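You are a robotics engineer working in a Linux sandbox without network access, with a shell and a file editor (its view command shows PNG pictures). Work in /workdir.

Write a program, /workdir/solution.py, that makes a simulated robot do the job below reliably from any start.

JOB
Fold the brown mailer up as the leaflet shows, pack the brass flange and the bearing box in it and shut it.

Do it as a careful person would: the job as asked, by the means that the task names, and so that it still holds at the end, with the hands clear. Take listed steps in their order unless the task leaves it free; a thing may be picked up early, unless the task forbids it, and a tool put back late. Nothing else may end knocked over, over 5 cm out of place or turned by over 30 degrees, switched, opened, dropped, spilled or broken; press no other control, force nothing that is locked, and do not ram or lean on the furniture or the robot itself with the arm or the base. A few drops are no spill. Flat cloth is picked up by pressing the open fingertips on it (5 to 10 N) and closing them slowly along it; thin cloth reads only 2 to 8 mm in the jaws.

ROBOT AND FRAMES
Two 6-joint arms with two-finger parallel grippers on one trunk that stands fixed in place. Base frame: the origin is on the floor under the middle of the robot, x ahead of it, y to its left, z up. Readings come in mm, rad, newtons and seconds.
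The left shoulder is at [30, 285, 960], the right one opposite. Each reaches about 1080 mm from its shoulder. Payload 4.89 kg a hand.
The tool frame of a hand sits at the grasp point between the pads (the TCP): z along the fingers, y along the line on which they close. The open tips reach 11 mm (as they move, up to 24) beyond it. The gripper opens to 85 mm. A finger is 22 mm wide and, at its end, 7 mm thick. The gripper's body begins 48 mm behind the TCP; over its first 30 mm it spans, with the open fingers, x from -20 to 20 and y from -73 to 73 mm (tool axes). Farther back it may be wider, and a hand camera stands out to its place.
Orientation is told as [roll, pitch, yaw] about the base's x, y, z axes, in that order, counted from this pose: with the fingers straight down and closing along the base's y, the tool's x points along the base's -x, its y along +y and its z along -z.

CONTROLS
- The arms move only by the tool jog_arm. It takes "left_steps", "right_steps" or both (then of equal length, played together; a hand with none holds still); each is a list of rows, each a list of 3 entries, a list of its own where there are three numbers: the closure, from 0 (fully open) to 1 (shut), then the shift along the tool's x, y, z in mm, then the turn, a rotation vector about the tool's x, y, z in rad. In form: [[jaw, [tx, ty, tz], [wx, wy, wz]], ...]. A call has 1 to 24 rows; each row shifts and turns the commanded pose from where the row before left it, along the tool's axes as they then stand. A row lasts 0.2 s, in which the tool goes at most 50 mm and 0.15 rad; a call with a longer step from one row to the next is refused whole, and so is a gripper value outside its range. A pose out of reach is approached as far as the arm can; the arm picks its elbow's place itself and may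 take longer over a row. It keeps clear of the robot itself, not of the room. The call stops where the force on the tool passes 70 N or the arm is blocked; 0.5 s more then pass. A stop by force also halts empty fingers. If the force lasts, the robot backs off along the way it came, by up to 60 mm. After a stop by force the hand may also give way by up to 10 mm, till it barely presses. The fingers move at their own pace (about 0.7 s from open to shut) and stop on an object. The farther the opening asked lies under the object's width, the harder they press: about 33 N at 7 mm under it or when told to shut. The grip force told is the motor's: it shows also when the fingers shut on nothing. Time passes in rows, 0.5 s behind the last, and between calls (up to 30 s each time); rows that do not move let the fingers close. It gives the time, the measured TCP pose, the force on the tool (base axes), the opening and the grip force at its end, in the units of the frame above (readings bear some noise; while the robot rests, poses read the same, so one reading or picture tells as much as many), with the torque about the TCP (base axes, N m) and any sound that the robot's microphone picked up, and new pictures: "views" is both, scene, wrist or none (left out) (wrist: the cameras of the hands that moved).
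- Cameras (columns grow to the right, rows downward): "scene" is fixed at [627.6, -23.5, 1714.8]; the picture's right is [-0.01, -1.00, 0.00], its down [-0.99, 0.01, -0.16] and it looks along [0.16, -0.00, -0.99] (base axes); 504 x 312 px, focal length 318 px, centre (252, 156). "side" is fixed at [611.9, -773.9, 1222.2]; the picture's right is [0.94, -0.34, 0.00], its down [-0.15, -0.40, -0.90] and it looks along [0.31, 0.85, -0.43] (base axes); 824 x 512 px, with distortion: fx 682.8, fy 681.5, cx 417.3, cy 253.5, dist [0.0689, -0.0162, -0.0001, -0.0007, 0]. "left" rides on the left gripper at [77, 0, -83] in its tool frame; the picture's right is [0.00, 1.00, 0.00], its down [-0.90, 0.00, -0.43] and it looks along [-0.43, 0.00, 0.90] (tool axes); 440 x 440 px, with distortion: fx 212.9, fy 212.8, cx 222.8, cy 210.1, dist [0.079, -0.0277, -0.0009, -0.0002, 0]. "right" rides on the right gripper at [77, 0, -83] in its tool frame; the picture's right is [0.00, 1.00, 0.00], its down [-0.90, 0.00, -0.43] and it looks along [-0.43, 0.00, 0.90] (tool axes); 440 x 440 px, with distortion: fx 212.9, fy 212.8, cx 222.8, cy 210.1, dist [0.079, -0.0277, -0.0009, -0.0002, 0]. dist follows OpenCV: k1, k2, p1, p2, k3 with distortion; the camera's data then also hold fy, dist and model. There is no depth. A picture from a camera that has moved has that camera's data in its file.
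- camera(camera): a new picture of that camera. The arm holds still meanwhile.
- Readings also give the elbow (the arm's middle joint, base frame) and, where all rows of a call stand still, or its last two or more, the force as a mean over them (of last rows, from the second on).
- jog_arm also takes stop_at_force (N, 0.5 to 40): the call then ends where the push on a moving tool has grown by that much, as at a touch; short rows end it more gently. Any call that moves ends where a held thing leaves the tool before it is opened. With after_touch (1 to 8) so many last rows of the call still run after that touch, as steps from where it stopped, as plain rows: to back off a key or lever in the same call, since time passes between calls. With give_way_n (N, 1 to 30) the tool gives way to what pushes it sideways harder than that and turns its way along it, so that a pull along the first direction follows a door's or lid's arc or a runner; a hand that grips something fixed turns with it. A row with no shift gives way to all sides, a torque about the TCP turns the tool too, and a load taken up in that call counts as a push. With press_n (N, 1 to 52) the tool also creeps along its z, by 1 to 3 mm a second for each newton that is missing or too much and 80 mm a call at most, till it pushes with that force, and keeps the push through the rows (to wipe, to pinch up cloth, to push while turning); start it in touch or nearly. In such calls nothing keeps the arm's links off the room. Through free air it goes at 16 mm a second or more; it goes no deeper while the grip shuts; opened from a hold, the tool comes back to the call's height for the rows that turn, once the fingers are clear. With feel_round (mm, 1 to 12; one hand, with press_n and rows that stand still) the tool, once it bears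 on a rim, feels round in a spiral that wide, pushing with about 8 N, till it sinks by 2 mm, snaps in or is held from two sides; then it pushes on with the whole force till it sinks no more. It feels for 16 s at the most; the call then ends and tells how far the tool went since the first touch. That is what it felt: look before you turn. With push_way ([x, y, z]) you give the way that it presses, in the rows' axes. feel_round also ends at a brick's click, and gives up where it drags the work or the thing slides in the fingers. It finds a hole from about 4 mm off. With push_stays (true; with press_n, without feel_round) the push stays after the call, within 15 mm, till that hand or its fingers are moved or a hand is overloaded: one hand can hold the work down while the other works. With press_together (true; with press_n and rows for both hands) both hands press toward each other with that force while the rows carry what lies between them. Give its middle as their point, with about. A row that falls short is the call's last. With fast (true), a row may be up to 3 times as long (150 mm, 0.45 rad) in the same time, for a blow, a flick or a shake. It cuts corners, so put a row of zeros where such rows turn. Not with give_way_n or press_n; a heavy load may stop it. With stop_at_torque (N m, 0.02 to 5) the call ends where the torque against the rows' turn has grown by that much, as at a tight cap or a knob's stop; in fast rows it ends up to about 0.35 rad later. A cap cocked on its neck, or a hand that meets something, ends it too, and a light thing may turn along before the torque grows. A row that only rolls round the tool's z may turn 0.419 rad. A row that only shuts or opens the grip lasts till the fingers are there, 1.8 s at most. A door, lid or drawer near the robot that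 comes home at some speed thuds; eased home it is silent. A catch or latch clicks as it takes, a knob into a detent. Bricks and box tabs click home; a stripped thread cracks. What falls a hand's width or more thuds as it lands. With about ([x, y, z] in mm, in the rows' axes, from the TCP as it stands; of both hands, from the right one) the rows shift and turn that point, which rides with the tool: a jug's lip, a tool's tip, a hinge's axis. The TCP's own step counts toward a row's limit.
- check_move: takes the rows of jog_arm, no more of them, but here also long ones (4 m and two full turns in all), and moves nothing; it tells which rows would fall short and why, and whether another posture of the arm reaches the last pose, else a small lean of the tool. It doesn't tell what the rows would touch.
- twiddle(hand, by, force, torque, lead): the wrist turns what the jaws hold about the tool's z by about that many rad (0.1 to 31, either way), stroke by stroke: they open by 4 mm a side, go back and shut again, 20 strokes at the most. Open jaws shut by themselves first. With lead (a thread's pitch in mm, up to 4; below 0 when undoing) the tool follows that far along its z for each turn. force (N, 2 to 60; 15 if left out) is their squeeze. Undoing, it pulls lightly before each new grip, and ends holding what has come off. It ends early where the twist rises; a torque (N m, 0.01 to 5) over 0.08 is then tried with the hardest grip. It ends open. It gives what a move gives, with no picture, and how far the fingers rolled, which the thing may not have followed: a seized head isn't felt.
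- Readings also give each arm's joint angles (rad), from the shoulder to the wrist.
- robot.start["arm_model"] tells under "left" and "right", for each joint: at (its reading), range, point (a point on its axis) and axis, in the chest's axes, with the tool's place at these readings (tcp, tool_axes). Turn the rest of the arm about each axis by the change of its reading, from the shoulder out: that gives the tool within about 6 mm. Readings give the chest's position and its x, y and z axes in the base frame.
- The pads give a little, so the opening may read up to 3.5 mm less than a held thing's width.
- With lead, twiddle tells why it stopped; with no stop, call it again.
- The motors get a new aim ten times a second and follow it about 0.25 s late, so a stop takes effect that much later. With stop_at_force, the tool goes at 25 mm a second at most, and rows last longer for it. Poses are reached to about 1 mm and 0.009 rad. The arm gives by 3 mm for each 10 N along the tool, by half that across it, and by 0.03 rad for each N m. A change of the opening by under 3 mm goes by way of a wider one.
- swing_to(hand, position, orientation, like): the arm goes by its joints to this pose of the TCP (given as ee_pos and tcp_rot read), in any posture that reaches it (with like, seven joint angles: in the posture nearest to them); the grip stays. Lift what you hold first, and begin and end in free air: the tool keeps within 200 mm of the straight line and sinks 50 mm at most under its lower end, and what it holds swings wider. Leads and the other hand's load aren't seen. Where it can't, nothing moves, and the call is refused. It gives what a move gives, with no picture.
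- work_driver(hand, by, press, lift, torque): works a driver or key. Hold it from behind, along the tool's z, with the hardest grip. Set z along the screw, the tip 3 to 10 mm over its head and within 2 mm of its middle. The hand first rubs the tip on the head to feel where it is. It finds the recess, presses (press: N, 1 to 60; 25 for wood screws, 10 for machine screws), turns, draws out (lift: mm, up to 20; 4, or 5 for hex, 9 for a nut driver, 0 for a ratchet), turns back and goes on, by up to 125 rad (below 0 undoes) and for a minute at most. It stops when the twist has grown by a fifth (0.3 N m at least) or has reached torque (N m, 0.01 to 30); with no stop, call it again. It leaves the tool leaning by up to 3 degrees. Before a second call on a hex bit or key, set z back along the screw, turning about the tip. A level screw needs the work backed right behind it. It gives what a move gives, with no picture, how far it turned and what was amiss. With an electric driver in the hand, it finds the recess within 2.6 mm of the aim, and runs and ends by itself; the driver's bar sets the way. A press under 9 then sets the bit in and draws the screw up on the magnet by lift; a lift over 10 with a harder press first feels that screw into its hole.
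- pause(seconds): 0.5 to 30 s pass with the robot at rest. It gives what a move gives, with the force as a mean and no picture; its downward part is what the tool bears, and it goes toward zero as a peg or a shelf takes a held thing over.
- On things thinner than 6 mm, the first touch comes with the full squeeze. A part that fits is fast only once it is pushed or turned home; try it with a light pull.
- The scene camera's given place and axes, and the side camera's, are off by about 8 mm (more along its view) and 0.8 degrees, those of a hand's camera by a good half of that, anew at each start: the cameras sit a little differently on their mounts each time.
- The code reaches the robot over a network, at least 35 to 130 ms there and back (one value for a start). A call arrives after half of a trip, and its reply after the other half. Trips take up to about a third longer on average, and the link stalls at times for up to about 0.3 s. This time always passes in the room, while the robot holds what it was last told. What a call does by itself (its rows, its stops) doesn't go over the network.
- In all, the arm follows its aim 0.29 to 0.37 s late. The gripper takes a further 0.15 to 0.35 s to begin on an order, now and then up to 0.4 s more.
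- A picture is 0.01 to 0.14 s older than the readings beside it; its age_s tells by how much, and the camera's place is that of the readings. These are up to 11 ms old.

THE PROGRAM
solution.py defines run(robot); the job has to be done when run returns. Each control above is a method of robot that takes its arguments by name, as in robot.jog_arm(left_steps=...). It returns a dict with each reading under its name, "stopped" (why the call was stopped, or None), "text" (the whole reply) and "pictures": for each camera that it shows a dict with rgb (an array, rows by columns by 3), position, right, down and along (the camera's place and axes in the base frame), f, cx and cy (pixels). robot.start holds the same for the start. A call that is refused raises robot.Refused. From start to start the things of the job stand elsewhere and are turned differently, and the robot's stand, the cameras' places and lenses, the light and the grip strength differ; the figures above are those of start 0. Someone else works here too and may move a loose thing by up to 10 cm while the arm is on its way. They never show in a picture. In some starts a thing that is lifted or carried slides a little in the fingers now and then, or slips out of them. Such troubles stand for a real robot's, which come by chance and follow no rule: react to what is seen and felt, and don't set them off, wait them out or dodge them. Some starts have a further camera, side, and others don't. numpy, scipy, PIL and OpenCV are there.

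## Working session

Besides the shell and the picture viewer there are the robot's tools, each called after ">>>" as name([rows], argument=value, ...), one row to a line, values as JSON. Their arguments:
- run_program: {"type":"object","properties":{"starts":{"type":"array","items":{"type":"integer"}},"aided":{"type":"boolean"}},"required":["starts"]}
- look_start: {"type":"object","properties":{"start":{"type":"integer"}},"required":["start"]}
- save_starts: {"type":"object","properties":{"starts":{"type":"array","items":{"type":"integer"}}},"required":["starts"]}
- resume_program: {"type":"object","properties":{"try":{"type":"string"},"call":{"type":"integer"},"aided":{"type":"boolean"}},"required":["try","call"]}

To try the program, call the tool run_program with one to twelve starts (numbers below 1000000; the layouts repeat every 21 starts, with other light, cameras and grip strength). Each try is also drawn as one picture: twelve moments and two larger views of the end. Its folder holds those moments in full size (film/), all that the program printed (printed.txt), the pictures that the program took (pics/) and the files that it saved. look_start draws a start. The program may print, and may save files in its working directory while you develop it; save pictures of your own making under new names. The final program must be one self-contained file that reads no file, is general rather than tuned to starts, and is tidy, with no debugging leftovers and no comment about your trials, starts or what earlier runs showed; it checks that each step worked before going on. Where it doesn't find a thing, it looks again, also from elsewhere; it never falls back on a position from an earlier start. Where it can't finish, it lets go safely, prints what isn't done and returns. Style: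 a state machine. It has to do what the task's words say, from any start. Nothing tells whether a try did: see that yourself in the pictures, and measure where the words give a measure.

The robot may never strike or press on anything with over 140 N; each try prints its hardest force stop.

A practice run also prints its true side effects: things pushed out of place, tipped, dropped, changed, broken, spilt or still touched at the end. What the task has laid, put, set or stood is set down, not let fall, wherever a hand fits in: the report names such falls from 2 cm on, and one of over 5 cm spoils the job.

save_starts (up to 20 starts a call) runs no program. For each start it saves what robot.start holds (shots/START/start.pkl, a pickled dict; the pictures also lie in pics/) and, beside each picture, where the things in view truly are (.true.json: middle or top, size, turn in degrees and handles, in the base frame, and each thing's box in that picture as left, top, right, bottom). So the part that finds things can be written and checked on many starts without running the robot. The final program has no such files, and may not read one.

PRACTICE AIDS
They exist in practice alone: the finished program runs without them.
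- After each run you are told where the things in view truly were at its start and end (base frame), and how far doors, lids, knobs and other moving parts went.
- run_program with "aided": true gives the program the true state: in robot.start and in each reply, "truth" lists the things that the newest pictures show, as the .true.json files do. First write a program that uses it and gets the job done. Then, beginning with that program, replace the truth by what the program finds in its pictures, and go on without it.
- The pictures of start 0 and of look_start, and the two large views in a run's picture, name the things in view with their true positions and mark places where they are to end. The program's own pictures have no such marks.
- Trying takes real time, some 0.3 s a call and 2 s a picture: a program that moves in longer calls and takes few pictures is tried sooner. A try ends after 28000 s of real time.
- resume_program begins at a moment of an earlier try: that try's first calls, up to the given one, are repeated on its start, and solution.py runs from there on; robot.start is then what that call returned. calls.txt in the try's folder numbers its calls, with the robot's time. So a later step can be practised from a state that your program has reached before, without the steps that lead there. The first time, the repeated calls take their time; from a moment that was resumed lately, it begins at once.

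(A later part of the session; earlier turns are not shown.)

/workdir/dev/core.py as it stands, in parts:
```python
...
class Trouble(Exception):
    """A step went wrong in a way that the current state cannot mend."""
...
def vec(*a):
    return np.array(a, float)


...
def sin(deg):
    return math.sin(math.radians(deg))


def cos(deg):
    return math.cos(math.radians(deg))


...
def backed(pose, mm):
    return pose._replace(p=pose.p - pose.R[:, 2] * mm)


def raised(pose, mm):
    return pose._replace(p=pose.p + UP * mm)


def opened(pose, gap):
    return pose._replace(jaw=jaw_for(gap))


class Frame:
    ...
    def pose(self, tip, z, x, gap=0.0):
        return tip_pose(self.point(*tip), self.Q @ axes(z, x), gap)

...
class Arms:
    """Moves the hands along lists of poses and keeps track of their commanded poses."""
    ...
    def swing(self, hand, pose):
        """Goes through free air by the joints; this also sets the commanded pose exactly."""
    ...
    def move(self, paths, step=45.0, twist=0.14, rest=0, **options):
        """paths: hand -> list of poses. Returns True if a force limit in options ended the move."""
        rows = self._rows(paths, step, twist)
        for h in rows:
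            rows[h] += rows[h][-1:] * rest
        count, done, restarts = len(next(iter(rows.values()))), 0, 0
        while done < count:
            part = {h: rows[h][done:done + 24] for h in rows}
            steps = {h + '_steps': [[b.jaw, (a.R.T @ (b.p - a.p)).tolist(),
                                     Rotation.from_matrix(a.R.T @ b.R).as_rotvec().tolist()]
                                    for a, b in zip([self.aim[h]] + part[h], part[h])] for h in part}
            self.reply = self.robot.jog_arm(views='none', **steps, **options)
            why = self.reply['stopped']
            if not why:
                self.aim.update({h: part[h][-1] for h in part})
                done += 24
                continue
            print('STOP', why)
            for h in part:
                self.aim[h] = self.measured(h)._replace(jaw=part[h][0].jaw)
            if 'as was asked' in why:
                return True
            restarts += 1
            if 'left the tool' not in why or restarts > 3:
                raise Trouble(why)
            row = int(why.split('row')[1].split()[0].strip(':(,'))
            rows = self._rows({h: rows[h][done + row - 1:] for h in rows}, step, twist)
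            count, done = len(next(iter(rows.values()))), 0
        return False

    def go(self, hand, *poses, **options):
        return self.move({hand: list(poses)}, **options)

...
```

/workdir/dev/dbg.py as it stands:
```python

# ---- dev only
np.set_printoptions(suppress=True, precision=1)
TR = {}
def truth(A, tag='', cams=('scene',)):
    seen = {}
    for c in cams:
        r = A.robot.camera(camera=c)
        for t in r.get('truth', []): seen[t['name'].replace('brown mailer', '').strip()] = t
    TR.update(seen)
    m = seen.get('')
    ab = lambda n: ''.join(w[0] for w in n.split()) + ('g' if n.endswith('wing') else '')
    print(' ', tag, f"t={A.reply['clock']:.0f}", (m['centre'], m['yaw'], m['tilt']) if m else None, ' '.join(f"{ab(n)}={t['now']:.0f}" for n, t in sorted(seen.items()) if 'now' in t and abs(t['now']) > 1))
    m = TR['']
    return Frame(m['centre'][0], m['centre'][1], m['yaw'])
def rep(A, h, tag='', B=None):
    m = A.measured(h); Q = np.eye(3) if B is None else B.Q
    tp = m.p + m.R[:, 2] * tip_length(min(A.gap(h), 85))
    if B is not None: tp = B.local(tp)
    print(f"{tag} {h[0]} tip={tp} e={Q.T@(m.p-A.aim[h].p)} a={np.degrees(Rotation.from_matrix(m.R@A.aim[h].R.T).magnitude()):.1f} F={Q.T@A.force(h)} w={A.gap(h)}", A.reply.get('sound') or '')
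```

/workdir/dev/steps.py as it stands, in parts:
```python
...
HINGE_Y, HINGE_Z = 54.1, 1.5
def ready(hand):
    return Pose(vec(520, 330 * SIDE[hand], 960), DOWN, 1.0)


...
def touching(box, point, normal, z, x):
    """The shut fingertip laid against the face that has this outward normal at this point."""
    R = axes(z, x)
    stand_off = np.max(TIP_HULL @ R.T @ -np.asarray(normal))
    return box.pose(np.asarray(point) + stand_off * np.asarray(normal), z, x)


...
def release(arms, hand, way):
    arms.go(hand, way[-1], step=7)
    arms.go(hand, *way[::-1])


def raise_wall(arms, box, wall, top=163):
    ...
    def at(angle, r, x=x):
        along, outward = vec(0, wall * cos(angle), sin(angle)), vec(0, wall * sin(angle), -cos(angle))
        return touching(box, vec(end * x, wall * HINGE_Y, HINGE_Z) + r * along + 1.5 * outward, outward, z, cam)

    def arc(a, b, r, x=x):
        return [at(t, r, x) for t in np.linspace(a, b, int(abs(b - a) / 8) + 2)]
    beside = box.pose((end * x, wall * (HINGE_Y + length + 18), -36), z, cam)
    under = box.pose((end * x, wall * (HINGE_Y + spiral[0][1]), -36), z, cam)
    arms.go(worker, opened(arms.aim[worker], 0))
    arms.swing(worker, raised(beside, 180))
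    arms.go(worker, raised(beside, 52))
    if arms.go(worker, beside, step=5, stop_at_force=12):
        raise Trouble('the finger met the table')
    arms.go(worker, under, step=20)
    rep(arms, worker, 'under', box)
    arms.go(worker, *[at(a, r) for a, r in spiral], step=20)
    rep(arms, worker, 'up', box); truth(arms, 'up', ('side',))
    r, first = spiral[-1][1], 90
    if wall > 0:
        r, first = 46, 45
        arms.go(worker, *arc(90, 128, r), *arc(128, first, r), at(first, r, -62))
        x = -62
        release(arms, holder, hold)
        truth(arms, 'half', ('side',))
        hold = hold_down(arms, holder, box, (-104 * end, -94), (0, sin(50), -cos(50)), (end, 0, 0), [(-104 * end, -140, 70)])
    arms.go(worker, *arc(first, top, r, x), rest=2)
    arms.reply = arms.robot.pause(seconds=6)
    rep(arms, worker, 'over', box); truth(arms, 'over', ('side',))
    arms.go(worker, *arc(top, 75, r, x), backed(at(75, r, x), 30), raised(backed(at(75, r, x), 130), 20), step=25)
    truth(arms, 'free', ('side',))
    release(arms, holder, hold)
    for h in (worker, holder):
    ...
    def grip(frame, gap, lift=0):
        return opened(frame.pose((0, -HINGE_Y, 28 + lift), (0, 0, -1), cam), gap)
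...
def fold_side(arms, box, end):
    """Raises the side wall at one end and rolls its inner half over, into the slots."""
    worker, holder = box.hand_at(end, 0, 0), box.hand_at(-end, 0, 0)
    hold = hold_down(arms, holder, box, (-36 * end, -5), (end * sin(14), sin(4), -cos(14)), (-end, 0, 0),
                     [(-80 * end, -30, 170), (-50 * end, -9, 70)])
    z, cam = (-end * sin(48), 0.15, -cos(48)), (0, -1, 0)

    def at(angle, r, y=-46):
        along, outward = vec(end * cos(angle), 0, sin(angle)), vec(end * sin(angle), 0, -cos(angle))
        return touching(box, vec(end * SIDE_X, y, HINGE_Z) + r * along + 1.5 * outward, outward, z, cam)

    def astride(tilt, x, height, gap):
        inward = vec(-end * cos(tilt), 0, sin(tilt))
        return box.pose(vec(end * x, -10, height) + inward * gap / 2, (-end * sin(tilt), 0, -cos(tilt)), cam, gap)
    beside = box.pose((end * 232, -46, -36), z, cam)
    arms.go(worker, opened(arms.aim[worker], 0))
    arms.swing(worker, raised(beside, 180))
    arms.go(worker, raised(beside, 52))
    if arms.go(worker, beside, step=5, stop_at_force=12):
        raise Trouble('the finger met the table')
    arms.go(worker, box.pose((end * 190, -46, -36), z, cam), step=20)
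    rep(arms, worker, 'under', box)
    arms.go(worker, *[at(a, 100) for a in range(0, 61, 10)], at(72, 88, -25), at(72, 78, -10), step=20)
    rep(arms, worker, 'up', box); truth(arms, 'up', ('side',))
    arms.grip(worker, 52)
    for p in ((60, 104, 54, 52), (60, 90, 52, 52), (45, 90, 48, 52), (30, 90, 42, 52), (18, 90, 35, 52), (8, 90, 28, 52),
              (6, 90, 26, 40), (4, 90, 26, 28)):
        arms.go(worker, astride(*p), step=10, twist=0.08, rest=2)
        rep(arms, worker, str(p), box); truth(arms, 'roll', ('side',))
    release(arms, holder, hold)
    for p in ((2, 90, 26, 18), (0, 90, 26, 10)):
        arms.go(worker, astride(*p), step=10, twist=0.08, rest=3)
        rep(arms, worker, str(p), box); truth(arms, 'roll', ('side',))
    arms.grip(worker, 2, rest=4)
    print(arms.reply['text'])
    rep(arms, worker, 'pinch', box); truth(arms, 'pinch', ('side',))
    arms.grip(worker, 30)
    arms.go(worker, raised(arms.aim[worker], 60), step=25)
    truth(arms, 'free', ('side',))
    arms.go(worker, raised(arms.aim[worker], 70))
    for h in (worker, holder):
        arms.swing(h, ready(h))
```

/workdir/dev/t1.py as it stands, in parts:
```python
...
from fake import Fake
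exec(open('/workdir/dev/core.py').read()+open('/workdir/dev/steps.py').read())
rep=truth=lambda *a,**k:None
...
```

```bash
cd /workdir; tail -4 runs/021_start8/calls.txt; python3 - <<'EOF'
s=open('dev/steps.py').read()
old=s[s.index("    release(arms, holder, hold)\n    for p in ((2, 90"):]
new='''    for p in ((2, 90, 26, 18), (0, 90, 26, 10)):
        arms.go(worker, astride(*p), step=10, twist=0.08, rest=3)
        rep(arms, worker, str(p), box); truth(arms, 'roll', ('side',))
    arms.grip(worker, 2, rest=4)
    print([l for l in arms.reply['text'].split('\\n') if 'sound' in l])
    rep(arms, worker, 'pinch', box); truth(arms, 'pinch', ('side',))
    arms.go(worker, astride(0, 98, 26, 40), rest=2)
    truth(arms, 'open', ('side',))
    arms.go(worker, raised(arms.aim[worker], 60), step=25)
    truth(arms, 'free', ('side',))
    arms.go(worker, raised(arms.aim[worker], 70))
    release(arms, holder, hold)
    for h in (worker, holder):
        arms.swing(h, ready(h))
'''
s=s.replace(old,new)
open('dev/steps.py','w').write(s)
EOF
cat > dev/m4.py <<'EOF'

def run(robot):
    A = Arms(robot)
    B = truth(A, 'A', ('scene', 'side'))
    fold_side(A, B, 1)
    B = truth(A, 'A', ('scene', 'side'))
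EOF
cat dev/core.py dev/dbg.py dev/steps.py dev/m4.py > solution.py
```

```text
151 281.3 s swing_to
152 282.7 s swing_to
153 282.8 s camera
154 283.0 s camera
```

>>> resume_program(try="021_start8", call=152, aided=true)

```text
start 8: the program ran to its end; ended at 340 s after 50 calls; force stops 0; side effects: none; picture: runs/022_start8/film.png
truly, at the start (base frame, mm): brown mailer middle [761.0, -11.0, 741.0], turned -74.0 degrees; brass flange middle [670.0, -281.0, 748.0], turned 34.0 degrees; brown mailer inside top [765.0, -9.0, 743.0], turned -74.0 degrees; bearing box middle [901.0, 258.0, 749.0], turned 98.0 degrees; brown mailer left inner wall middle [710.0, 165.0, 741.0], turned to 0.0 degrees (shut 90.0, open 0.0); brown mailer left wall top middle [719.0, 134.0, 741.0], turned to 0.0 degrees (shut 90.0, open 0.0); brown mailer left outer wall middle [728.0, 103.0, 741.0], turned to -0.0 degrees (shut 90.0, open 0.0); brown mailer left front ear middle [652.0, 70.0, 741.0], turned to -0.0 degrees (shut 90.0, open 0.0); brown mailer left back ear middle [810.0, 117.0, 741.0], turned to 0.0 degrees (shut 90.0, open 0.0); brown mailer front wall middle [682.0, -34.0, 741.0], turned to 0.0 degrees (shut 90.0, open 0.0); brown mailer left lid wing middle [893.0, 131.0, 741.0], turned to 0.0 degrees (shut 90.0, open 0.0); brown mailer right front ear middle [713.0, -138.0, 741.0], turned to -0.0 degrees (shut 90.0, open 0.0); brown mailer back wall middle [842.0, 13.0, 741.0], turned to -0.0 degrees (shut 90.0, open 0.0); brown mailer right inner wall middle [813.0, -186.0, 741.0], turned to 0.0 degrees (shut 90.0, open 0.0); brown mailer right wall top middle [804.0, -155.0, 741.0], turned to 0.0 degrees (shut 90.0, open 0.0);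 brown mailer right outer wall middle [795.0, -124.0, 741.0], turned to -0.0 degrees (shut 90.0, open 0.0)
truly, at the end (base frame, mm): brown mailer middle [606.0, -2.0, 741.0], turned -90.0 degrees; brass flange middle [670.0, -281.0, 748.0], turned 34.0 degrees; brown mailer inside top [610.0, -2.0, 743.0], turned -90.0 degrees; bearing box middle [901.0, 258.0, 749.0], turned 98.0 degrees; brown mailer left inner wall middle [605.0, 181.0, 742.0], turned to -0.0 degrees (shut 90.0, open 0.0); brown mailer right wall top middle [606.0, -127.0, 791.0], turned to 41.8 degrees (shut 90.0, open 0.0); brown mailer right inner wall middle [606.0, -100.0, 807.0], turned to 61.1 degrees (shut 90.0, open 0.0); brown mailer left wall top middle [605.0, 149.0, 742.0], turned to 0.0 degrees (shut 90.0, open 0.0); brown mailer right lid wing middle [675.0, -101.0, 852.0], turned to 0.2 degrees (shut 90.0, open 0.0); brown mailer left lid wing middle [675.0, 97.0, 852.0], turned to 0.2 degrees (shut 90.0, open 0.0); brown mailer right outer wall middle [606.0, -109.0, 765.0], turned to 51.9 degrees (shut 90.0, open 0.0); brown mailer right front ear middle [571.0, -89.0, 773.0], turned to 85.8 degrees (shut 90.0, open 0.0); brown mailer left front ear middle [571.0, 85.0, 773.0], turned to 84.5 degrees (shut 90.0, open 0.0); brown mailer left outer wall middle [605.0, 116.0, 742.0], turned to 0.6 degrees (shut 90.0, open 0.0); brown mailer right back ear middle [641.0, -90.0, 773.0], turned to 82.8 degrees (shut 90.0, open 0.0); brown mailer left back ear middle [640.0, 86.0, 773.0], turned to 81.9 degrees (shut 90.0, open 0.0)
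truly, parts that move: brown mailer left inner wall turns from 90 (shut) to 0 (open) degrees: 0 at the start, -0.1 to 0 on the way, -0 at the end; brown mailer left wall top turns from 90 (shut) to 0 (open) degrees: 0 at the start, -0.1 to 0 on the way, 0 at the end; brown mailer left outer wall turns from 90 (shut) to 0 (open) degrees: -0 at the start, -2 to 0.6 on the way, 0.6 at the end; brown mailer left front ear turns from 90 (shut) to 0 (open) degrees: -0 at the start, -41.1 to 143.8 on the way, 84.5 at the end; brown mailer left back ear turns from 90 (shut) to 0 (open) degrees: 0 at the start, -28.1 to 140.6 on the way, 81.9 at the end; brown mailer front wall turns from 90 (shut) to 0 (open) degrees: 0 at the start, -0.1 to 150.1 on the way, 81.8 at the end; brown mailer left lid wing turns from 90 (shut) to 0 (open) degrees: 0 at the start, 0 to 0.2 on the way, 0.2 at the end; brown mailer right front ear turns from 90 (shut) to 0 (open) degrees: -0 at the start, -41.1 to 146.5 on the way, 85.8 at the end
60, 90, 52, 52) r tip=[ 78.1 -10.2  75.5] e=[ 1.1 -0.3  0.9] a=0.2 F=[ 2.8  0.4 -0.1] w=52.2 
  roll t=309 ([605.0, 0.0, 741.0], -90.0, 0) bw=79 fw=81 lbe=82 lfe=85 rbe=102 rfe=105 riw=13 row=92 rwt=17
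(45, 90, 48, 52) r tip=[ 72.6 -10.5  68. ] e=[ 1.  -0.6  1.5] a=0.3 F=[1.  1.5 1.2] w=52.2 
  roll t=311 ([605.0, 0.0, 741.0], -90.0, 0) bw=79 fw=81 lbe=82 lfe=85 rbe=100 rfe=102 riw=13 row=92 rwt=39
(30, 90, 42, 52) r tip=[ 67.5 -10.2  55.5] e=[ 0.  -0.2  0.4] a=0.1 F=[ 0.8 -0.2  1.4] w=52.2 
  roll t=313 ([605.0, -1.0, 741.0], -90.0, 0) bw=80 fw=81 lbe=82 lfe=85 rbe=97 rfe=98 riw=15 row=92 rwt=66
(18, 90, 35, 52) r tip=[65.7 -9.9 43.1] e=[ 0.5 -0.   0. ] a=0.4 F=[0.5 0.2 2.1] w=52.2 
  roll t=315 ([605.0, -1.0, 741.0], -90.0, 0) bw=80 fw=81 lbe=82 lfe=85 rbe=98 rfe=97 riw=32 row=91 rwt=73
(8, 90, 28, 52) r tip=[ 63.9 -11.1  32.9] e=[-0.3 -1.1  1.2] a=0.1 F=[0.  0.  1.4] w=52.2 
  roll t=317 ([605.0, -1.0, 741.0], -90.0, 0) bw=80 fw=81 lbe=82 lfe=85 rbe=98 rfe=97 riw=45 row=91 rwt=75
(6, 90, 26, 40) r tip=[ 71.5 -10.8  28.5] e=[ 1.3 -0.9  0.5] a=0.2 F=[ 2.8 -1.2  3.4] w=39.0 
  roll t=318 ([605.0, -1.0, 741.0], -90.0, 0) bw=80 fw=81 lbe=82 lfe=85 rbe=90 rfe=89 riw=62 row=88 rwt=76
STOP stopped in row 3 (right hand): the held thing left the tool; the commanded pose is now the measured one
STOP stopped in row 1 (right hand): the held thing left the tool; the commanded pose is now the measured one
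(4, 90, 26, 28) r tip=[ 76.1 -10.2  27.7] e=[-0.  -0.2  0.7] a=0.2 F=[-1.1  0.3 -0.6] w=27.7 
  roll t=322 ([605.0, 0.0, 741.0], -90.0, 0) bw=81 fw=81 lbe=82 lfe=85 rbe=89 rfe=89 riw=77 row=88 rwt=74
(2, 90, 26, 18) r tip=[ 81.  -10.4  27.4] e=[ 0.  -0.5  1.1] a=0.3 F=[0.2 1.2 0.6] w=18.2 
  roll t=324 ([604.0, 0.0, 741.0], -90.0, 0) bw=81 fw=81 lbe=82 lfe=85 rbe=89 rfe=89 riw=92 row=89 rwt=73
(0, 90, 26, 10) r tip=[85.4 -9.8 27.1] e=[0.4 0.2 1.1] a=0.3 F=[-1.   0.9  2.8] w=12.4 
  roll t=326 ([605.0, -1.0, 741.0], -90.0, 0) bw=81 fw=81 lbe=82 lfe=85 rbe=90 rfe=90 riw=104 row=90 rwt=71
[]
pinch r tip=[85.7 -9.9 27.2] e=[0.8 0.1 1.2] a=0.3 F=[0.1 0.1 2.4] w=9.3 
  pinch t=328 ([605.0, 0.0, 741.0], -90.0, 0) bw=82 fw=82 lbe=82 lfe=85 rbe=90 rfe=90 riw=111 row=90 rwt=69
  open t=330 ([605.0, 0.0, 741.0], -90.0, 0) bw=82 fw=82 lbe=82 lfe=85 rbe=89 rfe=89 riw=87 row=87 rwt=60
  free t=331 ([606.0, -2.0, 741.0], -90.0, 0) bw=82 fw=82 lbe=82 lfe=84 rbe=83 rfe=86 riw=61 row=52 rwt=42
  A t=340 ([606.0, -2.0, 741.0], -90.0, 0) lbe=82 lfe=84 rbe=83 rfe=86 riw=61 row=52 rwt=42
```

```bash
cd /workdir; tail -22 runs/022_start8/calls.txt | tr '\n' ';'; cat > dev/m4.py <<'EOF'

def snd(A): return [l for l in A.reply['text'].split('\n') if 'sound' in l or 'click' in l]
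def run(robot):
    A = Arms(robot)
    B = truth(A, 'A', ('side',))
    A.aim['right'] = opened(A.aim['right'], 2)
    for i in range(5):
        A.go('right', raised(A.aim['right'], -3), rest=2)
        print(snd(A)); rep(A, 'right', 'down', B); truth(A, 'd', ('side',))
    A.go('right', opened(A.aim['right'], 24)._replace(p=A.aim['right'].p + B.Q @ vec(4, 0, 0)), rest=3)
    print(snd(A)); rep(A, 'right', 'open', B); truth(A, 'd', ('side',))
EOF
cat dev/core.py dev/dbg.py dev/steps.py dev/m4.py > solution.py
```

```text
181 318.5 s camera;182 319.7 s jog_arm;183 321.0 s jog_arm;184 322.0 s jog_arm;185 322.1 s camera;186 323.7 s jog_arm;187 323.8 s camera;188 326.0 s jog_arm;189 326.1 s camera;190 328.3 s jog_arm;191 328.4 s camera;192 329.8 s jog_arm;193 329.9 s camera;194 331.3 s jog_arm;195 331.4 s camera;196 332.6 s jog_arm;197 334.0 s jog_arm;198 335.9 s jog_arm;199 337.4 s swing_to;200 339.7 s swing_to;201 339.8 s camera;202 340.0 s camera;
```

>>> resume_program(try="022_start8", call=190, aided=true)

```text
start 8: the program ran to its end; ended at 338 s after 13 calls; force stops 0; side effects: sp mailer is still touched; sp mailer right side is still touched; sp mailer right inner is still touched; picture: runs/023_start8/film.png
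truly, at the start (base frame, mm): brown mailer middle [761.0, -11.0, 741.0], turned -74.0 degrees; brass flange middle [670.0, -281.0, 748.0], turned 34.0 degrees; brown mailer inside top [765.0, -9.0, 743.0], turned -74.0 degrees; bearing box middle [901.0, 258.0, 749.0], turned 98.0 degrees; brown mailer left inner wall middle [710.0, 165.0, 741.0], turned to 0.0 degrees (shut 90.0, open 0.0); brown mailer left wall top middle [719.0, 134.0, 741.0], turned to 0.0 degrees (shut 90.0, open 0.0); brown mailer left outer wall middle [728.0, 103.0, 741.0], turned to -0.0 degrees (shut 90.0, open 0.0); brown mailer left front ear middle [652.0, 70.0, 741.0], turned to -0.0 degrees (shut 90.0, open 0.0); brown mailer left back ear middle [810.0, 117.0, 741.0], turned to 0.0 degrees (shut 90.0, open 0.0); brown mailer front wall middle [682.0, -34.0, 741.0], turned to 0.0 degrees (shut 90.0, open 0.0); brown mailer left lid wing middle [893.0, 131.0, 741.0], turned to 0.0 degrees (shut 90.0, open 0.0); brown mailer right front ear middle [713.0, -138.0, 741.0], turned to -0.0 degrees (shut 90.0, open 0.0); brown mailer back wall middle [842.0, 13.0, 741.0], turned to -0.0 degrees (shut 90.0, open 0.0); brown mailer right inner wall middle [813.0, -186.0, 741.0], turned to 0.0 degrees (shut 90.0, open 0.0); brown mailer right wall top middle [804.0, -155.0, 741.0], turned to 0.0 degrees (shut 90.0, open 0.0); brown mailer right outer wall middle [795.0, -124.0, 741.0], turned to -0.0 degrees (shut 90.0, open 0.0)
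truly, at the end (base frame, mm): brown mailer middle [605.0, -10.0, 742.0], turned -90.0 degrees; brass flange middle [670.0, -281.0, 748.0], turned 34.0 degrees; brown mailer inside top [609.0, -10.0, 743.0], turned -90.0 degrees; bearing box middle [901.0, 258.0, 749.0], turned 98.0 degrees; brown mailer right inner wall middle [606.0, -85.0, 776.0], turned to 99.1 degrees (shut 90.0, open 0.0); brown mailer right outer wall middle [606.0, -99.0, 772.0], turned to 88.9 degrees (shut 90.0, open 0.0); brown mailer right front ear middle [571.0, -96.0, 773.0], turned to 89.3 degrees (shut 90.0, open 0.0); brown mailer right wall top middle [606.0, -96.0, 803.0], turned to 64.2 degrees (shut 90.0, open 0.0); brown mailer left front ear middle [570.0, 77.0, 773.0], turned to 84.4 degrees (shut 90.0, open 0.0); brown mailer left back ear middle [639.0, 78.0, 773.0], turned to 81.8 degrees (shut 90.0, open 0.0); brown mailer left outer wall middle [605.0, 108.0, 742.0], turned to 0.2 degrees (shut 90.0, open 0.0); brown mailer front wall middle [547.0, -10.0, 771.0], turned to 82.1 degrees (shut 90.0, open 0.0); brown mailer back wall middle [663.0, -10.0, 771.0], turned to 82.1 degrees (shut 90.0, open 0.0); brown mailer left wall top middle [605.0, 141.0, 742.0], turned to -0.1 degrees (shut 90.0, open 0.0); brown mailer right lid wing middle [675.0, -108.0, 853.0], turned to 0.2 degrees (shut 90.0, open 0.0); brown mailer left lid wing middle [673.0, 89.0, 852.0], turned to 0.2 degrees (shut 90.0, open 0.0)
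truly, parts that move: brown mailer left inner wall turns from 90 (shut) to 0 (open) degrees: 0 at the start, -0.1 to 0 on the way, -0 at the end; brown mailer left wall top turns from 90 (shut) to 0 (open) degrees: 0 at the start, -0.1 to 0 on the way, -0.1 at the end; brown mailer left outer wall turns from 90 (shut) to 0 (open) degrees: -0 at the start, -0 to 0.2 on the way, 0.2 at the end; brown mailer left front ear turns from 90 (shut) to 0 (open) degrees: -0 at the start, -0 to 84.7 on the way, 84.4 at the end; brown mailer left back ear turns from 90 (shut) to 0 (open) degrees: 0 at the start, 0 to 82.1 on the way, 81.8 at the end; brown mailer front wall turns from 90 (shut) to 0 (open) degrees: 0 at the start, 0 to 82.1 on the way, 82.1 at the end; brown mailer left lid wing turns from 90 (shut) to 0 (open) degrees: 0 at the start, 0 to 0.2 on the way, 0.2 at the end; brown mailer right front ear turns from 90 (shut) to 0 (open) degrees: -0 at the start, -0 to 104.6 on the way, 89.3 at the end
  A t=328 ([605.0, 0.0, 741.0], -90.0, 0) bw=82 fw=82 lbe=82 lfe=85 rbe=90 rfe=90 riw=111 row=90 rwt=69
[]
down r tip=[ 85.5 -10.1  27.2] e=[-0.2  0.   2.9] a=0.1 F=[ 3.7 -1.5  9.9] w=9.1 
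  d t=330 ([605.0, 0.0, 741.0], -90.0, 0) bw=82 fw=82 lbe=82 lfe=85 rbe=90 rfe=90 riw=111 row=90 rwt=70
[]
down r tip=[ 85.4 -10.   27.2] e=[-0.3  0.1  5.9] a=0.2 F=[ 3.8 -4.2 16.5] w=9.1 
  d t=331 ([605.0, 0.0, 741.0], -90.0, 0) bw=82 fw=82 lbe=82 lfe=85 rbe=90 rfe=90 riw=111 row=90 rwt=70
[]
down r tip=[85.2 -9.8 27.2] e=[-0.5  0.3  8.9] a=0.3 F=[ 4.  -7.6 23.4] w=9.1 
  d t=333 ([605.0, 0.0, 741.0], -90.0, 0) bw=82 fw=82 lbe=82 lfe=85 rbe=90 rfe=90 riw=111 row=90 rwt=70
[]
down r tip=[85.2 -9.7 27.2] e=[-0.5  0.4 11.9] a=0.2 F=[ 2.3 -7.5 30.2] w=9.1 
  d t=334 ([605.0, 0.0, 742.0], -90.0, 0) bw=82 fw=82 lbe=82 lfe=84 rbe=90 rfe=90 riw=110 row=90 rwt=70
[]
down r tip=[85.1 -9.5 26.6] e=[-0.6  0.5 14.3] a=0.3 F=[ 3.5 -7.2 34.8] w=9.1 
  d t=336 ([606.0, 0.0, 742.0], -90.0, 0) bw=82 fw=82 lbe=82 lfe=84 rbe=90 rfe=90 riw=109 row=90 rwt=71
[]
open r tip=[88.1 -9.3 11.6] e=[-1.6  0.7 -1.1] a=0.2 F=[-0.2  0.7  0.1] w=24.4 
  d t=338 ([605.0, -10.0, 742.0], -90.0, 0) bw=82 fw=82 lbe=82 lfe=84 rbe=89 rfe=89 riw=99 row=89 rwt=64
```

```bash
cd /workdir; python3 - <<'EOF'
s=open('dev/steps.py').read()
old=s[s.index("    z, cam = (-end * sin(48), 0.15, -cos(48)), (0, -1, 0)"):]
head,tail=s[:s.index(old)],old
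new='''    arms.go(worker, opened(arms.aim[worker], 0))
    for wall in (1, -1):
        z, cam = (-end * sin(55), -0.35 * wall, -cos(55)), (0, -1, 0)

        def at(angle):
            along, outward = vec(0, wall * cos(angle), sin(angle)), vec(0, wall * sin(angle), -cos(angle))
            return touching(box, vec(end * 70, wall * HINGE_Y, HINGE_Z) + 36 * along + 1.5 * outward, outward, z, cam)
        if wall > 0:
            arms.swing(worker, raised(backed(at(62), 120), 60))
        arms.go(worker, backed(at(62), 90), at(62), step=30)
        arms.go(worker, at(80), at(90), at(101), step=6, rest=2)
        rep(arms, worker, 'nudge', box); truth(arms, 'nudge', ('side',))
        arms.go(worker, at(65), step=10)
        arms.go(worker, backed(at(65), 90), step=30)
        truth(arms, 'free', ('side',))
'''
s=head+new+tail
s=s.replace("    arms.go(worker, opened(arms.aim[worker], 0))\n    arms.swing(worker, raised(beside, 180))\n    arms.go(worker, raised(beside, 52))\n    if arms.go(worker, beside, step=5, stop_at_force=12):\n        raise Trouble('the finger met the table')\n    arms.go(worker, box.pose((end * 190","    arms.go(worker, raised(beside, 100), raised(beside, 52))\n    if arms.go(worker, beside, step=5, stop_at_force=12):\n        raise Trouble('the finger met the table')\n    arms.go(worker, box.pose((end * 190")
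s=s.replace("rep(arms, worker, str(p), box); truth(arms, 'roll', ('side',))","truth(arms, str(p), ('side',))")
s=s.replace("print([l for l in arms.reply['text'].split('\\n') if 'sound' in l])","")
open('dev/steps.py','w').write(s)
c=open('dev/core.py').read()
c=c.replace("            why = self.reply['stopped']\n","            why = self.reply['stopped']\n            [print('   SOUND', l) for l in self.reply['text'].split('\\n') if 'sound' in l.lower() or 'click' in l]\n")
open('dev/core.py','w').write(c)
EOF
cat > dev/m4.py <<'EOF'

def run(robot):
    A = Arms(robot)
    B = truth(A, 'A', ('scene', 'side'))
    fold_side(A, B, 1)
    B = truth(A, 'A', ('scene', 'side'))
EOF
cat dev/core.py dev/dbg.py dev/steps.py dev/m4.py > solution.py
```

```text
(no output)
```

>>> resume_program(try="021_start8", call=152, aided=true)

```text
start 8: the program ran to its end; ended at 359 s after 61 calls; force stops 0; side effects: none; picture: runs/024_start8/film.png
truly, at the start (base frame, mm): brown mailer middle [761.0, -11.0, 741.0], turned -74.0 degrees; brass flange middle [670.0, -281.0, 748.0], turned 34.0 degrees; brown mailer inside top [765.0, -9.0, 743.0], turned -74.0 degrees; bearing box middle [901.0, 258.0, 749.0], turned 98.0 degrees; brown mailer left inner wall middle [710.0, 165.0, 741.0], turned to 0.0 degrees (shut 90.0, open 0.0); brown mailer left wall top middle [719.0, 134.0, 741.0], turned to 0.0 degrees (shut 90.0, open 0.0); brown mailer left outer wall middle [728.0, 103.0, 741.0], turned to -0.0 degrees (shut 90.0, open 0.0); brown mailer left front ear middle [652.0, 70.0, 741.0], turned to -0.0 degrees (shut 90.0, open 0.0); brown mailer left back ear middle [810.0, 117.0, 741.0], turned to 0.0 degrees (shut 90.0, open 0.0); brown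 mailer front wall middle [682.0, -34.0, 741.0], turned to 0.0 degrees (shut 90.0, open 0.0); brown mailer left lid wing middle [893.0, 131.0, 741.0], turned to 0.0 degrees (shut 90.0, open 0.0); brown mailer right front ear middle [713.0, -138.0, 741.0], turned to -0.0 degrees (shut 90.0, open 0.0); brown mailer back wall middle [842.0, 13.0, 741.0], turned to -0.0 degrees (shut 90.0, open 0.0); brown mailer right inner wall middle [813.0, -186.0, 741.0], turned to 0.0 degrees (shut 90.0, open 0.0); brown mailer right wall top middle [804.0, -155.0, 741.0], turned to 0.0 degrees (shut 90.0, open 0.0); brown mailer right outer wall middle [795.0, -124.0, 741.0], turned to -0.0 degrees (shut 90.0, open 0.0)
truly, at the end (base frame, mm): brown mailer middle [620.0, 3.0, 741.0], turned -76.0 degrees; brass flange middle [670.0, -281.0, 748.0], turned 34.0 degrees; brown mailer inside top [624.0, 4.0, 743.0], turned -76.0 degrees; bearing box middle [901.0, 258.0, 749.0], turned 98.0 degrees; brown mailer left inner wall middle [574.0, 180.0, 742.0], turned to -0.1 degrees (shut 90.0, open 0.0); brown mailer left lid wing middle [667.0, 116.0, 852.0], turned to 0.2 degrees (shut 90.0, open 0.0); brown mailer left wall top middle [582.0, 149.0, 742.0], turned to -0.1 degrees (shut 90.0, open 0.0); brown mailer right wall top middle [650.0, -116.0, 793.0], turned to 36.9 degrees (shut 90.0, open 0.0); brown mailer right inner wall middle [644.0, -92.0, 813.0], turned to 54.4 degrees (shut 90.0, open 0.0); brown mailer left outer wall middle [591.0, 117.0, 742.0], turned to 0.2 degrees (shut 90.0, open 0.0); brown mailer left front ear middle [564.0, 78.0, 773.0], turned to 84.5 degrees (shut 90.0, open 0.0); brown mailer right front ear middle [607.0, -89.0, 773.0], turned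 to 88.7 degrees (shut 90.0, open 0.0); brown mailer left back ear middle [633.0, 97.0, 773.0], turned to 81.9 degrees (shut 90.0, open 0.0); brown mailer right outer wall middle [646.0, -100.0, 766.0], turned to 54.6 degrees (shut 90.0, open 0.0); brown mailer right lid wing middle [716.0, -75.0, 852.0], turned to 0.2 degrees (shut 90.0, open 0.0); brown mailer right back ear middle [676.0, -74.0, 773.0], turned to 82.8 degrees (shut 90.0, open 0.0)
truly, parts that move: brown mailer left inner wall turns from 90 (shut) to 0 (open) degrees: 0 at the start, -0.1 to 0 on the way, -0.1 at the end; brown mailer left wall top turns from 90 (shut) to 0 (open) degrees: 0 at the start, -0.1 to 0 on the way, -0.1 at the end; brown mailer left outer wall turns from 90 (shut) to 0 (open) degrees: -0 at the start, -0 to 0.2 on the way, 0.2 at the end; brown mailer left front ear turns from 90 (shut) to 0 (open) degrees: -0 at the start, -0 to 84.7 on the way, 84.5 at the end; brown mailer left back ear turns from 90 (shut) to 0 (open) degrees: 0 at the start, 0 to 82.1 on the way, 81.9 at the end; brown mailer front wall turns from 90 (shut) to 0 (open) degrees: 0 at the start, 0 to 91.9 on the way, 80.6 at the end; brown mailer left lid wing turns from 90 (shut) to 0 (open) degrees: 0 at the start, 0 to 0.2 on the way, 0.2 at the end; brown mailer right front ear turns from 90 (shut) to 0 (open) degrees: -0 at the start, -0 to 154.6 on the way, 88.7 at the end
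=299 ([603.0, 0.0, 741.0], -91.0, 0) bw=92 fw=81 lbe=82 lfe=85 l=-4 rbe=83 rfe=86
  free t=302 ([603.0, 0.0, 741.0], -92.0, 0) bw=87 fw=81 lbe=82 lfe=85 l=-1 rbe=83 rfe=86
nudge r tip=[ 71.9 -59.3  37.3] e=[ 1.9 -1.1 -1.6] a=0.2 F=[ 3.6 -5.8 -0.4] w=0.0 
  nudge t=309 ([608.0, 1.0, 741.0], -88.0, 0) bw=86 fw=92 lbe=82 lfe=85 l=-1 rbe=83 rfe=86
  free t=312 ([608.0, 1.0, 741.0], -88.0, 0) bw=86 fw=89 lbe=82 lfe=85 l=-1 rbe=83 rfe=86
under r tip=[190.  -46.4 -35.4] e=[ 0.  -0.3  0.6] a=0.2 F=[-0.4  0.2  0.5] w=0.0 
up r tip=[122.9 -12.5  73. ] e=[ 0.5 -2.4  0.6] a=0.3 F=[ 3.5 -6.3  3.6] w=0.0 
  up t=322 ([620.0, 2.0, 741.0], -77.0, 0) bw=82 fw=88 lbe=82 lfe=85 rbe=85 rfe=87 riw=4 row=70 rwt=6
  (60, 104, 54, 52) t=327 ([620.0, 2.0, 741.0], -76.0, 0) bw=82 fw=88 lbe=82 lfe=85 rbe=90 rfe=90 riw=12 row=90 rwt=14
  (60, 90, 52, 52) t=328 ([620.0, 2.0, 741.0], -76.0, 0) bw=82 fw=87 lbe=82 lfe=85 rbe=96 rfe=114 riw=13 row=91 rwt=23
  (45, 90, 48, 52) t=330 ([620.0, 3.0, 741.0], -76.0, 0) bw=82 fw=87 lbe=82 lfe=85 rbe=97 rfe=117 riw=13 row=91 rwt=42
  (30, 90, 42, 52) t=333 ([620.0, 3.0, 741.0], -76.0, 0) bw=81 fw=85 lbe=82 lfe=85 rbe=120 rfe=145 riw=10 row=94 rwt=63
  (18, 90, 35, 52) t=334 ([620.0, 4.0, 741.0], -76.0, 0) bw=81 fw=85 lbe=82 lfe=84 rbe=125 rfe=154 riw=19 row=94 rwt=75
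  (8, 90, 28, 52) t=336 ([620.0, 4.0, 741.0], -76.0, 0) bw=81 fw=84 lbe=82 lfe=84 rbe=126 rfe=151 riw=51 row=94 rwt=53
  (6, 90, 26, 40) t=338 ([620.0, 4.0, 741.0], -76.0, 0) bw=81 fw=84 lbe=82 lfe=84 rbe=130 rfe=148 riw=70 row=95 rwt=37
  (4, 90, 26, 28) t=341 ([620.0, 3.0, 741.0], -76.0, 0) bw=81 fw=83 lbe=82 lfe=84 rbe=134 rfe=144 riw=80 row=95 rwt=28
  (2, 90, 26, 18) t=342 ([620.0, 3.0, 741.0], -76.0, 0) bw=81 fw=83 lbe=82 lfe=84 rbe=133 rfe=142 riw=85 row=95 rwt=23
  (0, 90, 26, 10) t=344 ([620.0, 3.0, 741.0], -76.0, 0) bw=81 fw=82 lbe=82 lfe=84 rbe=133 rfe=139 riw=93 row=95 rwt=16
pinch r tip=[73.9 -6.7 51.1] e=[-9.5  2.4 23.2] a=4.7 F=[-19.8  -4.3  45.8] w=39.2 
  pinch t=346 ([620.0, 3.0, 741.0], -75.0, 0) bw=81 fw=82 lbe=82 lfe=84 rbe=132 rfe=136 riw=96 row=95 rwt=14
  open t=348 ([620.0, 3.0, 741.0], -75.0, 0) bw=80 fw=82 lbe=82 lfe=84 rbe=130 rfe=134 riw=96 row=95 rwt=13
STOP stopped in row 3 (right hand): the held thing left the tool; the commanded pose is now the measured one
  free t=351 ([620.0, 3.0, 741.0], -76.0, 0) bw=80 fw=81 lbe=82 lfe=84 rbe=83 rfe=89 riw=55 row=55 rwt=37
  A t=359 ([620.0, 3.0, 741.0], -76.0, 0) lbe=82 lfe=84 rbe=83 rfe=89 riw=54 row=55 rwt=37
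```

```bash
cd /workdir; head -14 runs/024_start8/printed.txt | cut -c1-160
```

```text
  A t=283 ([605.0, 0.0, 741.0], -90.0, 0) lbe=82 lfe=85 rbe=83 rfe=86
hold l tip=[-35.6  -2.9   4.5] e=[ 0.3  2.7 11.2] a=0.7 F=[ 0.3 -1.6 28.1] w=0.1 
nudge r tip=[70.4 60.  39.5] e=[0.4 1.7 0.7] a=0.4 F=[3.1 4.4 0. ] w=0.0 
  nudge t=299 ([603.0, 0.0, 741.0], -91.0, 0) bw=92 fw=81 lbe=82 lfe=85 l=-4 rbe=83 rfe=86
  free t=302 ([603.0, 0.0, 741.0], -92.0, 0) bw=87 fw=81 lbe=82 lfe=85 l=-1 rbe=83 rfe=86
nudge r tip=[ 71.9 -59.3  37.3] e=[ 1.9 -1.1 -1.6] a=0.2 F=[ 3.6 -5.8 -0.4] w=0.0 
  nudge t=309 ([608.0, 1.0, 741.0], -88.0, 0) bw=86 fw=92 lbe=82 lfe=85 l=-1 rbe=83 rfe=86
  free t=312 ([608.0, 1.0, 741.0], -88.0, 0) bw=86 fw=89 lbe=82 lfe=85 l=-1 rbe=83 rfe=86
under r tip=[190.  -46.4 -35.4] e=[ 0.  -0.3  0.6] a=0.2 F=[-0.4  0.2  0.5] w=0.0 
up r tip=[122.9 -12.5  73. ] e=[ 0.5 -2.4  0.6] a=0.3 F=[ 3.5 -6.3  3.6] w=0.0 
  up t=322 ([620.0, 2.0, 741.0], -77.0, 0) bw=82 fw=88 lbe=82 lfe=85 rbe=85 rfe=87 riw=4 row=70 rwt=6
  (60, 104, 54, 52) t=327 ([620.0, 2.0, 741.0], -76.0, 0) bw=82 fw=88 lbe=82 lfe=85 rbe=90 rfe=90 riw=12 row=90 rwt=14
  (60, 90, 52, 52) t=328 ([620.0, 2.0, 741.0], -76.0, 0) bw=82 fw=87 lbe=82 lfe=85 rbe=96 rfe=114 riw=13 row=91 rwt=23
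  (45, 90, 48, 52) t=330 ([620.0, 3.0, 741.0], -76.0, 0) bw=82 fw=87 lbe=82 lfe=85 rbe=97 rfe=117 riw=13 row=91 rwt=42
```

```bash
cd /workdir; python3 - <<'EOF'
s=open('dev/steps.py').read()
s=s.replace("at(80), at(90), at(101), step=6","at(80), at(90), at(96), step=6")
s=s.replace("        arms.go(worker, backed(at(65), 90), step=30)\n        truth(arms, 'free', ('side',))\n","        arms.go(worker, backed(at(65), 90), step=30)\n        box = truth(arms, 'free', ('side',))\n")
s=s.replace("def at(angle, r, y=-46):","def at(angle, r, y=-44):").replace("(end * 232, -46, -36)","(end * 232, -44, -36)").replace("(end * 190, -46, -36)","(end * 190, -44, -36)")
open('dev/steps.py','w').write(s)
EOF
cat dev/core.py dev/dbg.py dev/steps.py dev/m4.py > solution.py
```

```text
(no output)
```

>>> resume_program(try="021_start8", call=152, aided=true)

```text
start 8: the program ran to its end; ended at 357 s after 60 calls; force stops 0; side effects: none; picture: runs/025_start8/film.png
truly, at the start (base frame, mm): brown mailer middle [761.0, -11.0, 741.0], turned -74.0 degrees; brass flange middle [670.0, -281.0, 748.0], turned 34.0 degrees; brown mailer inside top [765.0, -9.0, 743.0], turned -74.0 degrees; bearing box middle [901.0, 258.0, 749.0], turned 98.0 degrees; brown mailer left inner wall middle [710.0, 165.0, 741.0], turned to 0.0 degrees (shut 90.0, open 0.0); brown mailer left wall top middle [719.0, 134.0, 741.0], turned to 0.0 degrees (shut 90.0, open 0.0); brown mailer left outer wall middle [728.0, 103.0, 741.0], turned to -0.0 degrees (shut 90.0, open 0.0); brown mailer left front ear middle [652.0, 70.0, 741.0], turned to -0.0 degrees (shut 90.0, open 0.0); brown mailer left back ear middle [810.0, 117.0, 741.0], turned to 0.0 degrees (shut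 90.0, open 0.0); brown mailer front wall middle [682.0, -34.0, 741.0], turned to 0.0 degrees (shut 90.0, open 0.0); brown mailer left lid wing middle [893.0, 131.0, 741.0], turned to 0.0 degrees (shut 90.0, open 0.0); brown mailer right front ear middle [713.0, -138.0, 741.0], turned to -0.0 degrees (shut 90.0, open 0.0); brown mailer back wall middle [842.0, 13.0, 741.0], turned to -0.0 degrees (shut 90.0, open 0.0); brown mailer right inner wall middle [813.0, -186.0, 741.0], turned to 0.0 degrees (shut 90.0, open 0.0); brown mailer right wall top middle [804.0, -155.0, 741.0], turned to 0.0 degrees (shut 90.0, open 0.0); brown mailer right outer wall middle [795.0, -124.0, 741.0], turned to -0.0 degrees (shut 90.0, open 0.0)
truly, at the end (base frame, mm): brown mailer middle [604.0, 0.0, 741.0], turned -90.0 degrees; brass flange middle [670.0, -281.0, 748.0], turned 34.0 degrees; brown mailer inside top [608.0, 0.0, 743.0], turned -90.0 degrees; bearing box middle [901.0, 258.0, 749.0], turned 98.0 degrees; brown mailer left inner wall middle [604.0, 183.0, 742.0], turned to -0.1 degrees (shut 90.0, open 0.0); brown mailer right lid wing middle [668.0, -99.0, 853.0], turned to 0.2 degrees (shut 90.0, open 0.0); brown mailer left lid wing middle [668.0, 98.0, 853.0], turned to 0.2 degrees (shut 90.0, open 0.0); brown mailer left wall top middle [604.0, 151.0, 742.0], turned to -0.1 degrees (shut 90.0, open 0.0); brown mailer right wall top middle [604.0, -85.0, 801.0], turned to 79.2 degrees (shut 90.0, open 0.0); brown mailer left front ear middle [573.0, 87.0, 771.0], turned to 84.6 degrees (shut 90.0, open 0.0); brown mailer left outer wall middle [604.0, 118.0, 742.0], turned to 0.1 degrees (shut 90.0, open 0.0); brown mailer right outer wall middle [604.0,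 -89.0, 771.0], turned to 89.6 degrees (shut 90.0, open 0.0); brown mailer right inner wall middle [604.0, -82.0, 773.0], turned to 100.0 degrees (shut 90.0, open 0.0); brown mailer left back ear middle [637.0, 88.0, 771.0], turned to 82.0 degrees (shut 90.0, open 0.0); brown mailer right back ear middle [637.0, -85.0, 771.0], turned to 89.4 degrees (shut 90.0, open 0.0); brown mailer tuck flap middle [675.0, 0.0, 930.0], turned to 0.9 degrees (shut 90.0, open 0.0)
truly, parts that move: brown mailer left inner wall turns from 90 (shut) to 0 (open) degrees: 0 at the start, -0.1 to 0 on the way, -0.1 at the end; brown mailer left wall top turns from 90 (shut) to 0 (open) degrees: 0 at the start, -0.1 to 0 on the way, -0.1 at the end; brown mailer left outer wall turns from 90 (shut) to 0 (open) degrees: -0 at the start, -0 to 0.1 on the way, 0.1 at the end; brown mailer left front ear turns from 90 (shut) to 0 (open) degrees: -0 at the start, -0 to 84.7 on the way, 84.6 at the end; brown mailer left back ear turns from 90 (shut) to 0 (open) degrees: 0 at the start, 0 to 82.1 on the way, 82 at the end; brown mailer front wall turns from 90 (shut) to 0 (open) degrees: 0 at the start, 0 to 91.4 on the way, 87.8 at the end; brown mailer left lid wing turns from 90 (shut) to 0 (open) degrees: 0 at the start, 0 to 0.2 on the way, 0.2 at the end; brown mailer right front ear turns from 90 (shut) to 0 (open) degrees: -0 at the start, -0 to 90.1 on the way, 89.5 at the end
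5 11.3] a=0.7 F=[-3.2 -1.7 28.9] w=0.1 
nudge r tip=[70.9 62.4 39.1] e=[0.9 1.1 0.8] a=0.4 F=[ 2.   4.8 -1. ] w=0.0 
  nudge t=299 ([604.0, -1.0, 741.0], -91.0, 0) bw=92 fw=81 lbe=82 lfe=85 l=-3 rbe=83 rfe=86
  free t=302 ([604.0, -1.0, 741.0], -91.0, 0) bw=87 fw=81 lbe=82 lfe=85 l=-1 rbe=83 rfe=86
nudge r tip=[ 71.5 -61.5  37.9] e=[ 1.5 -0.3 -0.5] a=0.2 F=[ 1.5 -4.7 -0.5] w=0.0 
  nudge t=309 ([606.0, 0.0, 741.0], -90.0, 0) bw=86 fw=91 lbe=82 lfe=85 l=-1 rbe=83 rfe=86
  free t=312 ([606.0, 0.0, 741.0], -90.0, 0) bw=86 fw=89 lbe=82 lfe=85 l=-1 rbe=83 rfe=86
under r tip=[192.6 -44.1 -34.8] e=[ 2.6 -0.1  1.2] a=0.1 F=[ 6.6 -0.1 -0.5] w=0.0 
up r tip=[122.5 -10.9  72.1] e=[ 0.1 -0.8 -0.3] a=0.2 F=[ 1.3 -0.6  1. ] w=0.0 
  up t=321 ([606.0, 0.0, 741.0], -90.0, 0) bw=84 fw=88 lbe=82 lfe=85 rbe=86 rfe=87 riw=3 row=68 rwt=4
  (60, 104, 54, 52) t=325 ([606.0, 0.0, 741.0], -90.0, 0) bw=84 fw=88 lbe=82 lfe=85 rbe=90 rfe=90 riw=8 row=90 rwt=9
  (60, 90, 52, 52) t=327 ([606.0, 0.0, 741.0], -90.0, 0) bw=84 fw=88 lbe=82 lfe=85 rbe=90 rfe=90 riw=13 row=90 rwt=22
  (45, 90, 48, 52) t=329 ([606.0, 0.0, 741.0], -90.0, 0) bw=84 fw=88 lbe=82 lfe=85 rbe=90 rfe=90 riw=13 row=90 rwt=44
  (30, 90, 42, 52) t=331 ([606.0, 0.0, 741.0], -90.0, 0) bw=84 fw=88 lbe=82 lfe=85 rbe=90 rfe=90 riw=12 row=90 rwt=69
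  (18, 90, 35, 52) t=333 ([606.0, 0.0, 741.0], -90.0, 0) bw=84 fw=88 lbe=82 lfe=85 rbe=90 rfe=90 riw=11 row=90 rwt=90
  (8, 90, 28, 52) t=335 ([606.0, 0.0, 741.0], -90.0, 0) bw=84 fw=88 lbe=82 lfe=85 rbe=90 rfe=90 riw=25 row=90 rwt=93
  (6, 90, 26, 40) t=337 ([606.0, 0.0, 741.0], -90.0, 0) bw=85 fw=88 lbe=82 lfe=85 rbe=90 rfe=90 riw=39 row=90 rwt=95
  (4, 90, 26, 28) t=339 ([606.0, 0.0, 741.0], -90.0, 0) bw=86 fw=88 lbe=82 lfe=85 rbe=90 rfe=90 riw=54 row=90 rwt=97
  (2, 90, 26, 18) t=341 ([606.0, 0.0, 741.0], -90.0, 0) bw=86 fw=88 lbe=82 lfe=85 rbe=89 rfe=89 riw=63 row=89 rwt=97
  (0, 90, 26, 10) t=343 ([605.0, -1.0, 741.0], -90.0, 0) bw=86 fw=88 lbe=82 lfe=85 rbe=89 rfe=89 riw=85 row=89 rwt=82
pinch r tip=[85.8 -9.7 29.2] e=[0.8 0.3 3.2] a=0.1 F=[3.2 1.4 7.1] w=9.1 
  pinch t=345 ([605.0, -1.0, 741.0], -90.0, 0) bw=86 fw=88 lbe=82 lfe=85 rbe=90 rfe=90 riw=110 row=90 rwt=71
  open t=346 ([605.0, -1.0, 741.0], -90.0, 0) bw=86 fw=88 lbe=82 lfe=85 rbe=90 rfe=90 riw=101 row=90 rwt=78
  free t=348 ([605.0, -1.0, 741.0], -90.0, 0) bw=86 fw=88 lbe=82 lfe=85 l=-1 rbe=90 rfe=90 riw=100 row=90 rwt=79
  A t=356 ([604.0, 0.0, 741.0], -90.0, 0) lbe=82 lfe=85 rbe=89 rfe=90 riw=100 row=90 rwt=79
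```

```bash
cd /workdir; grep -c SOUND runs/025_start8/printed.txt; tail -16 runs/025_start8/calls.txt | tr '\n' ';'; cat > dev/m4.py <<'EOF'

def run(robot):
    A = Arms(robot)
    B = truth(A, 'A', ('side',))
    A.grip('right', 0)
    top = lambda h: B.pose((85, 0, h), (0, 0, -1), (0, -1, 0))
    A.go('right', top(75), step=20)
    for h in (62, 59, 56, 53):
        A.go('right', top(h), step=5, rest=2)
        rep(A, 'right', 'down', B); truth(A, 'd', ('side',))
    print(sorted(A.reply.keys()))
    A.go('right', top(80), step=10)
    truth(A, 'd', ('side',))
EOF
cat dev/core.py dev/dbg.py dev/steps.py dev/m4.py > solution.py
```

```text
0
197 341.4 s camera;198 343.0 s jog_arm;199 343.1 s camera;200 344.9 s jog_arm;201 345.0 s camera;202 346.4 s jog_arm;203 346.5 s camera;204 347.9 s jog_arm;205 348.0 s camera;206 349.1 s jog_arm;207 350.5 s jog_arm;208 352.6 s jog_arm;209 354.1 s swing_to;210 356.4 s swing_to;211 356.5 s camera;212 356.6 s camera;
```

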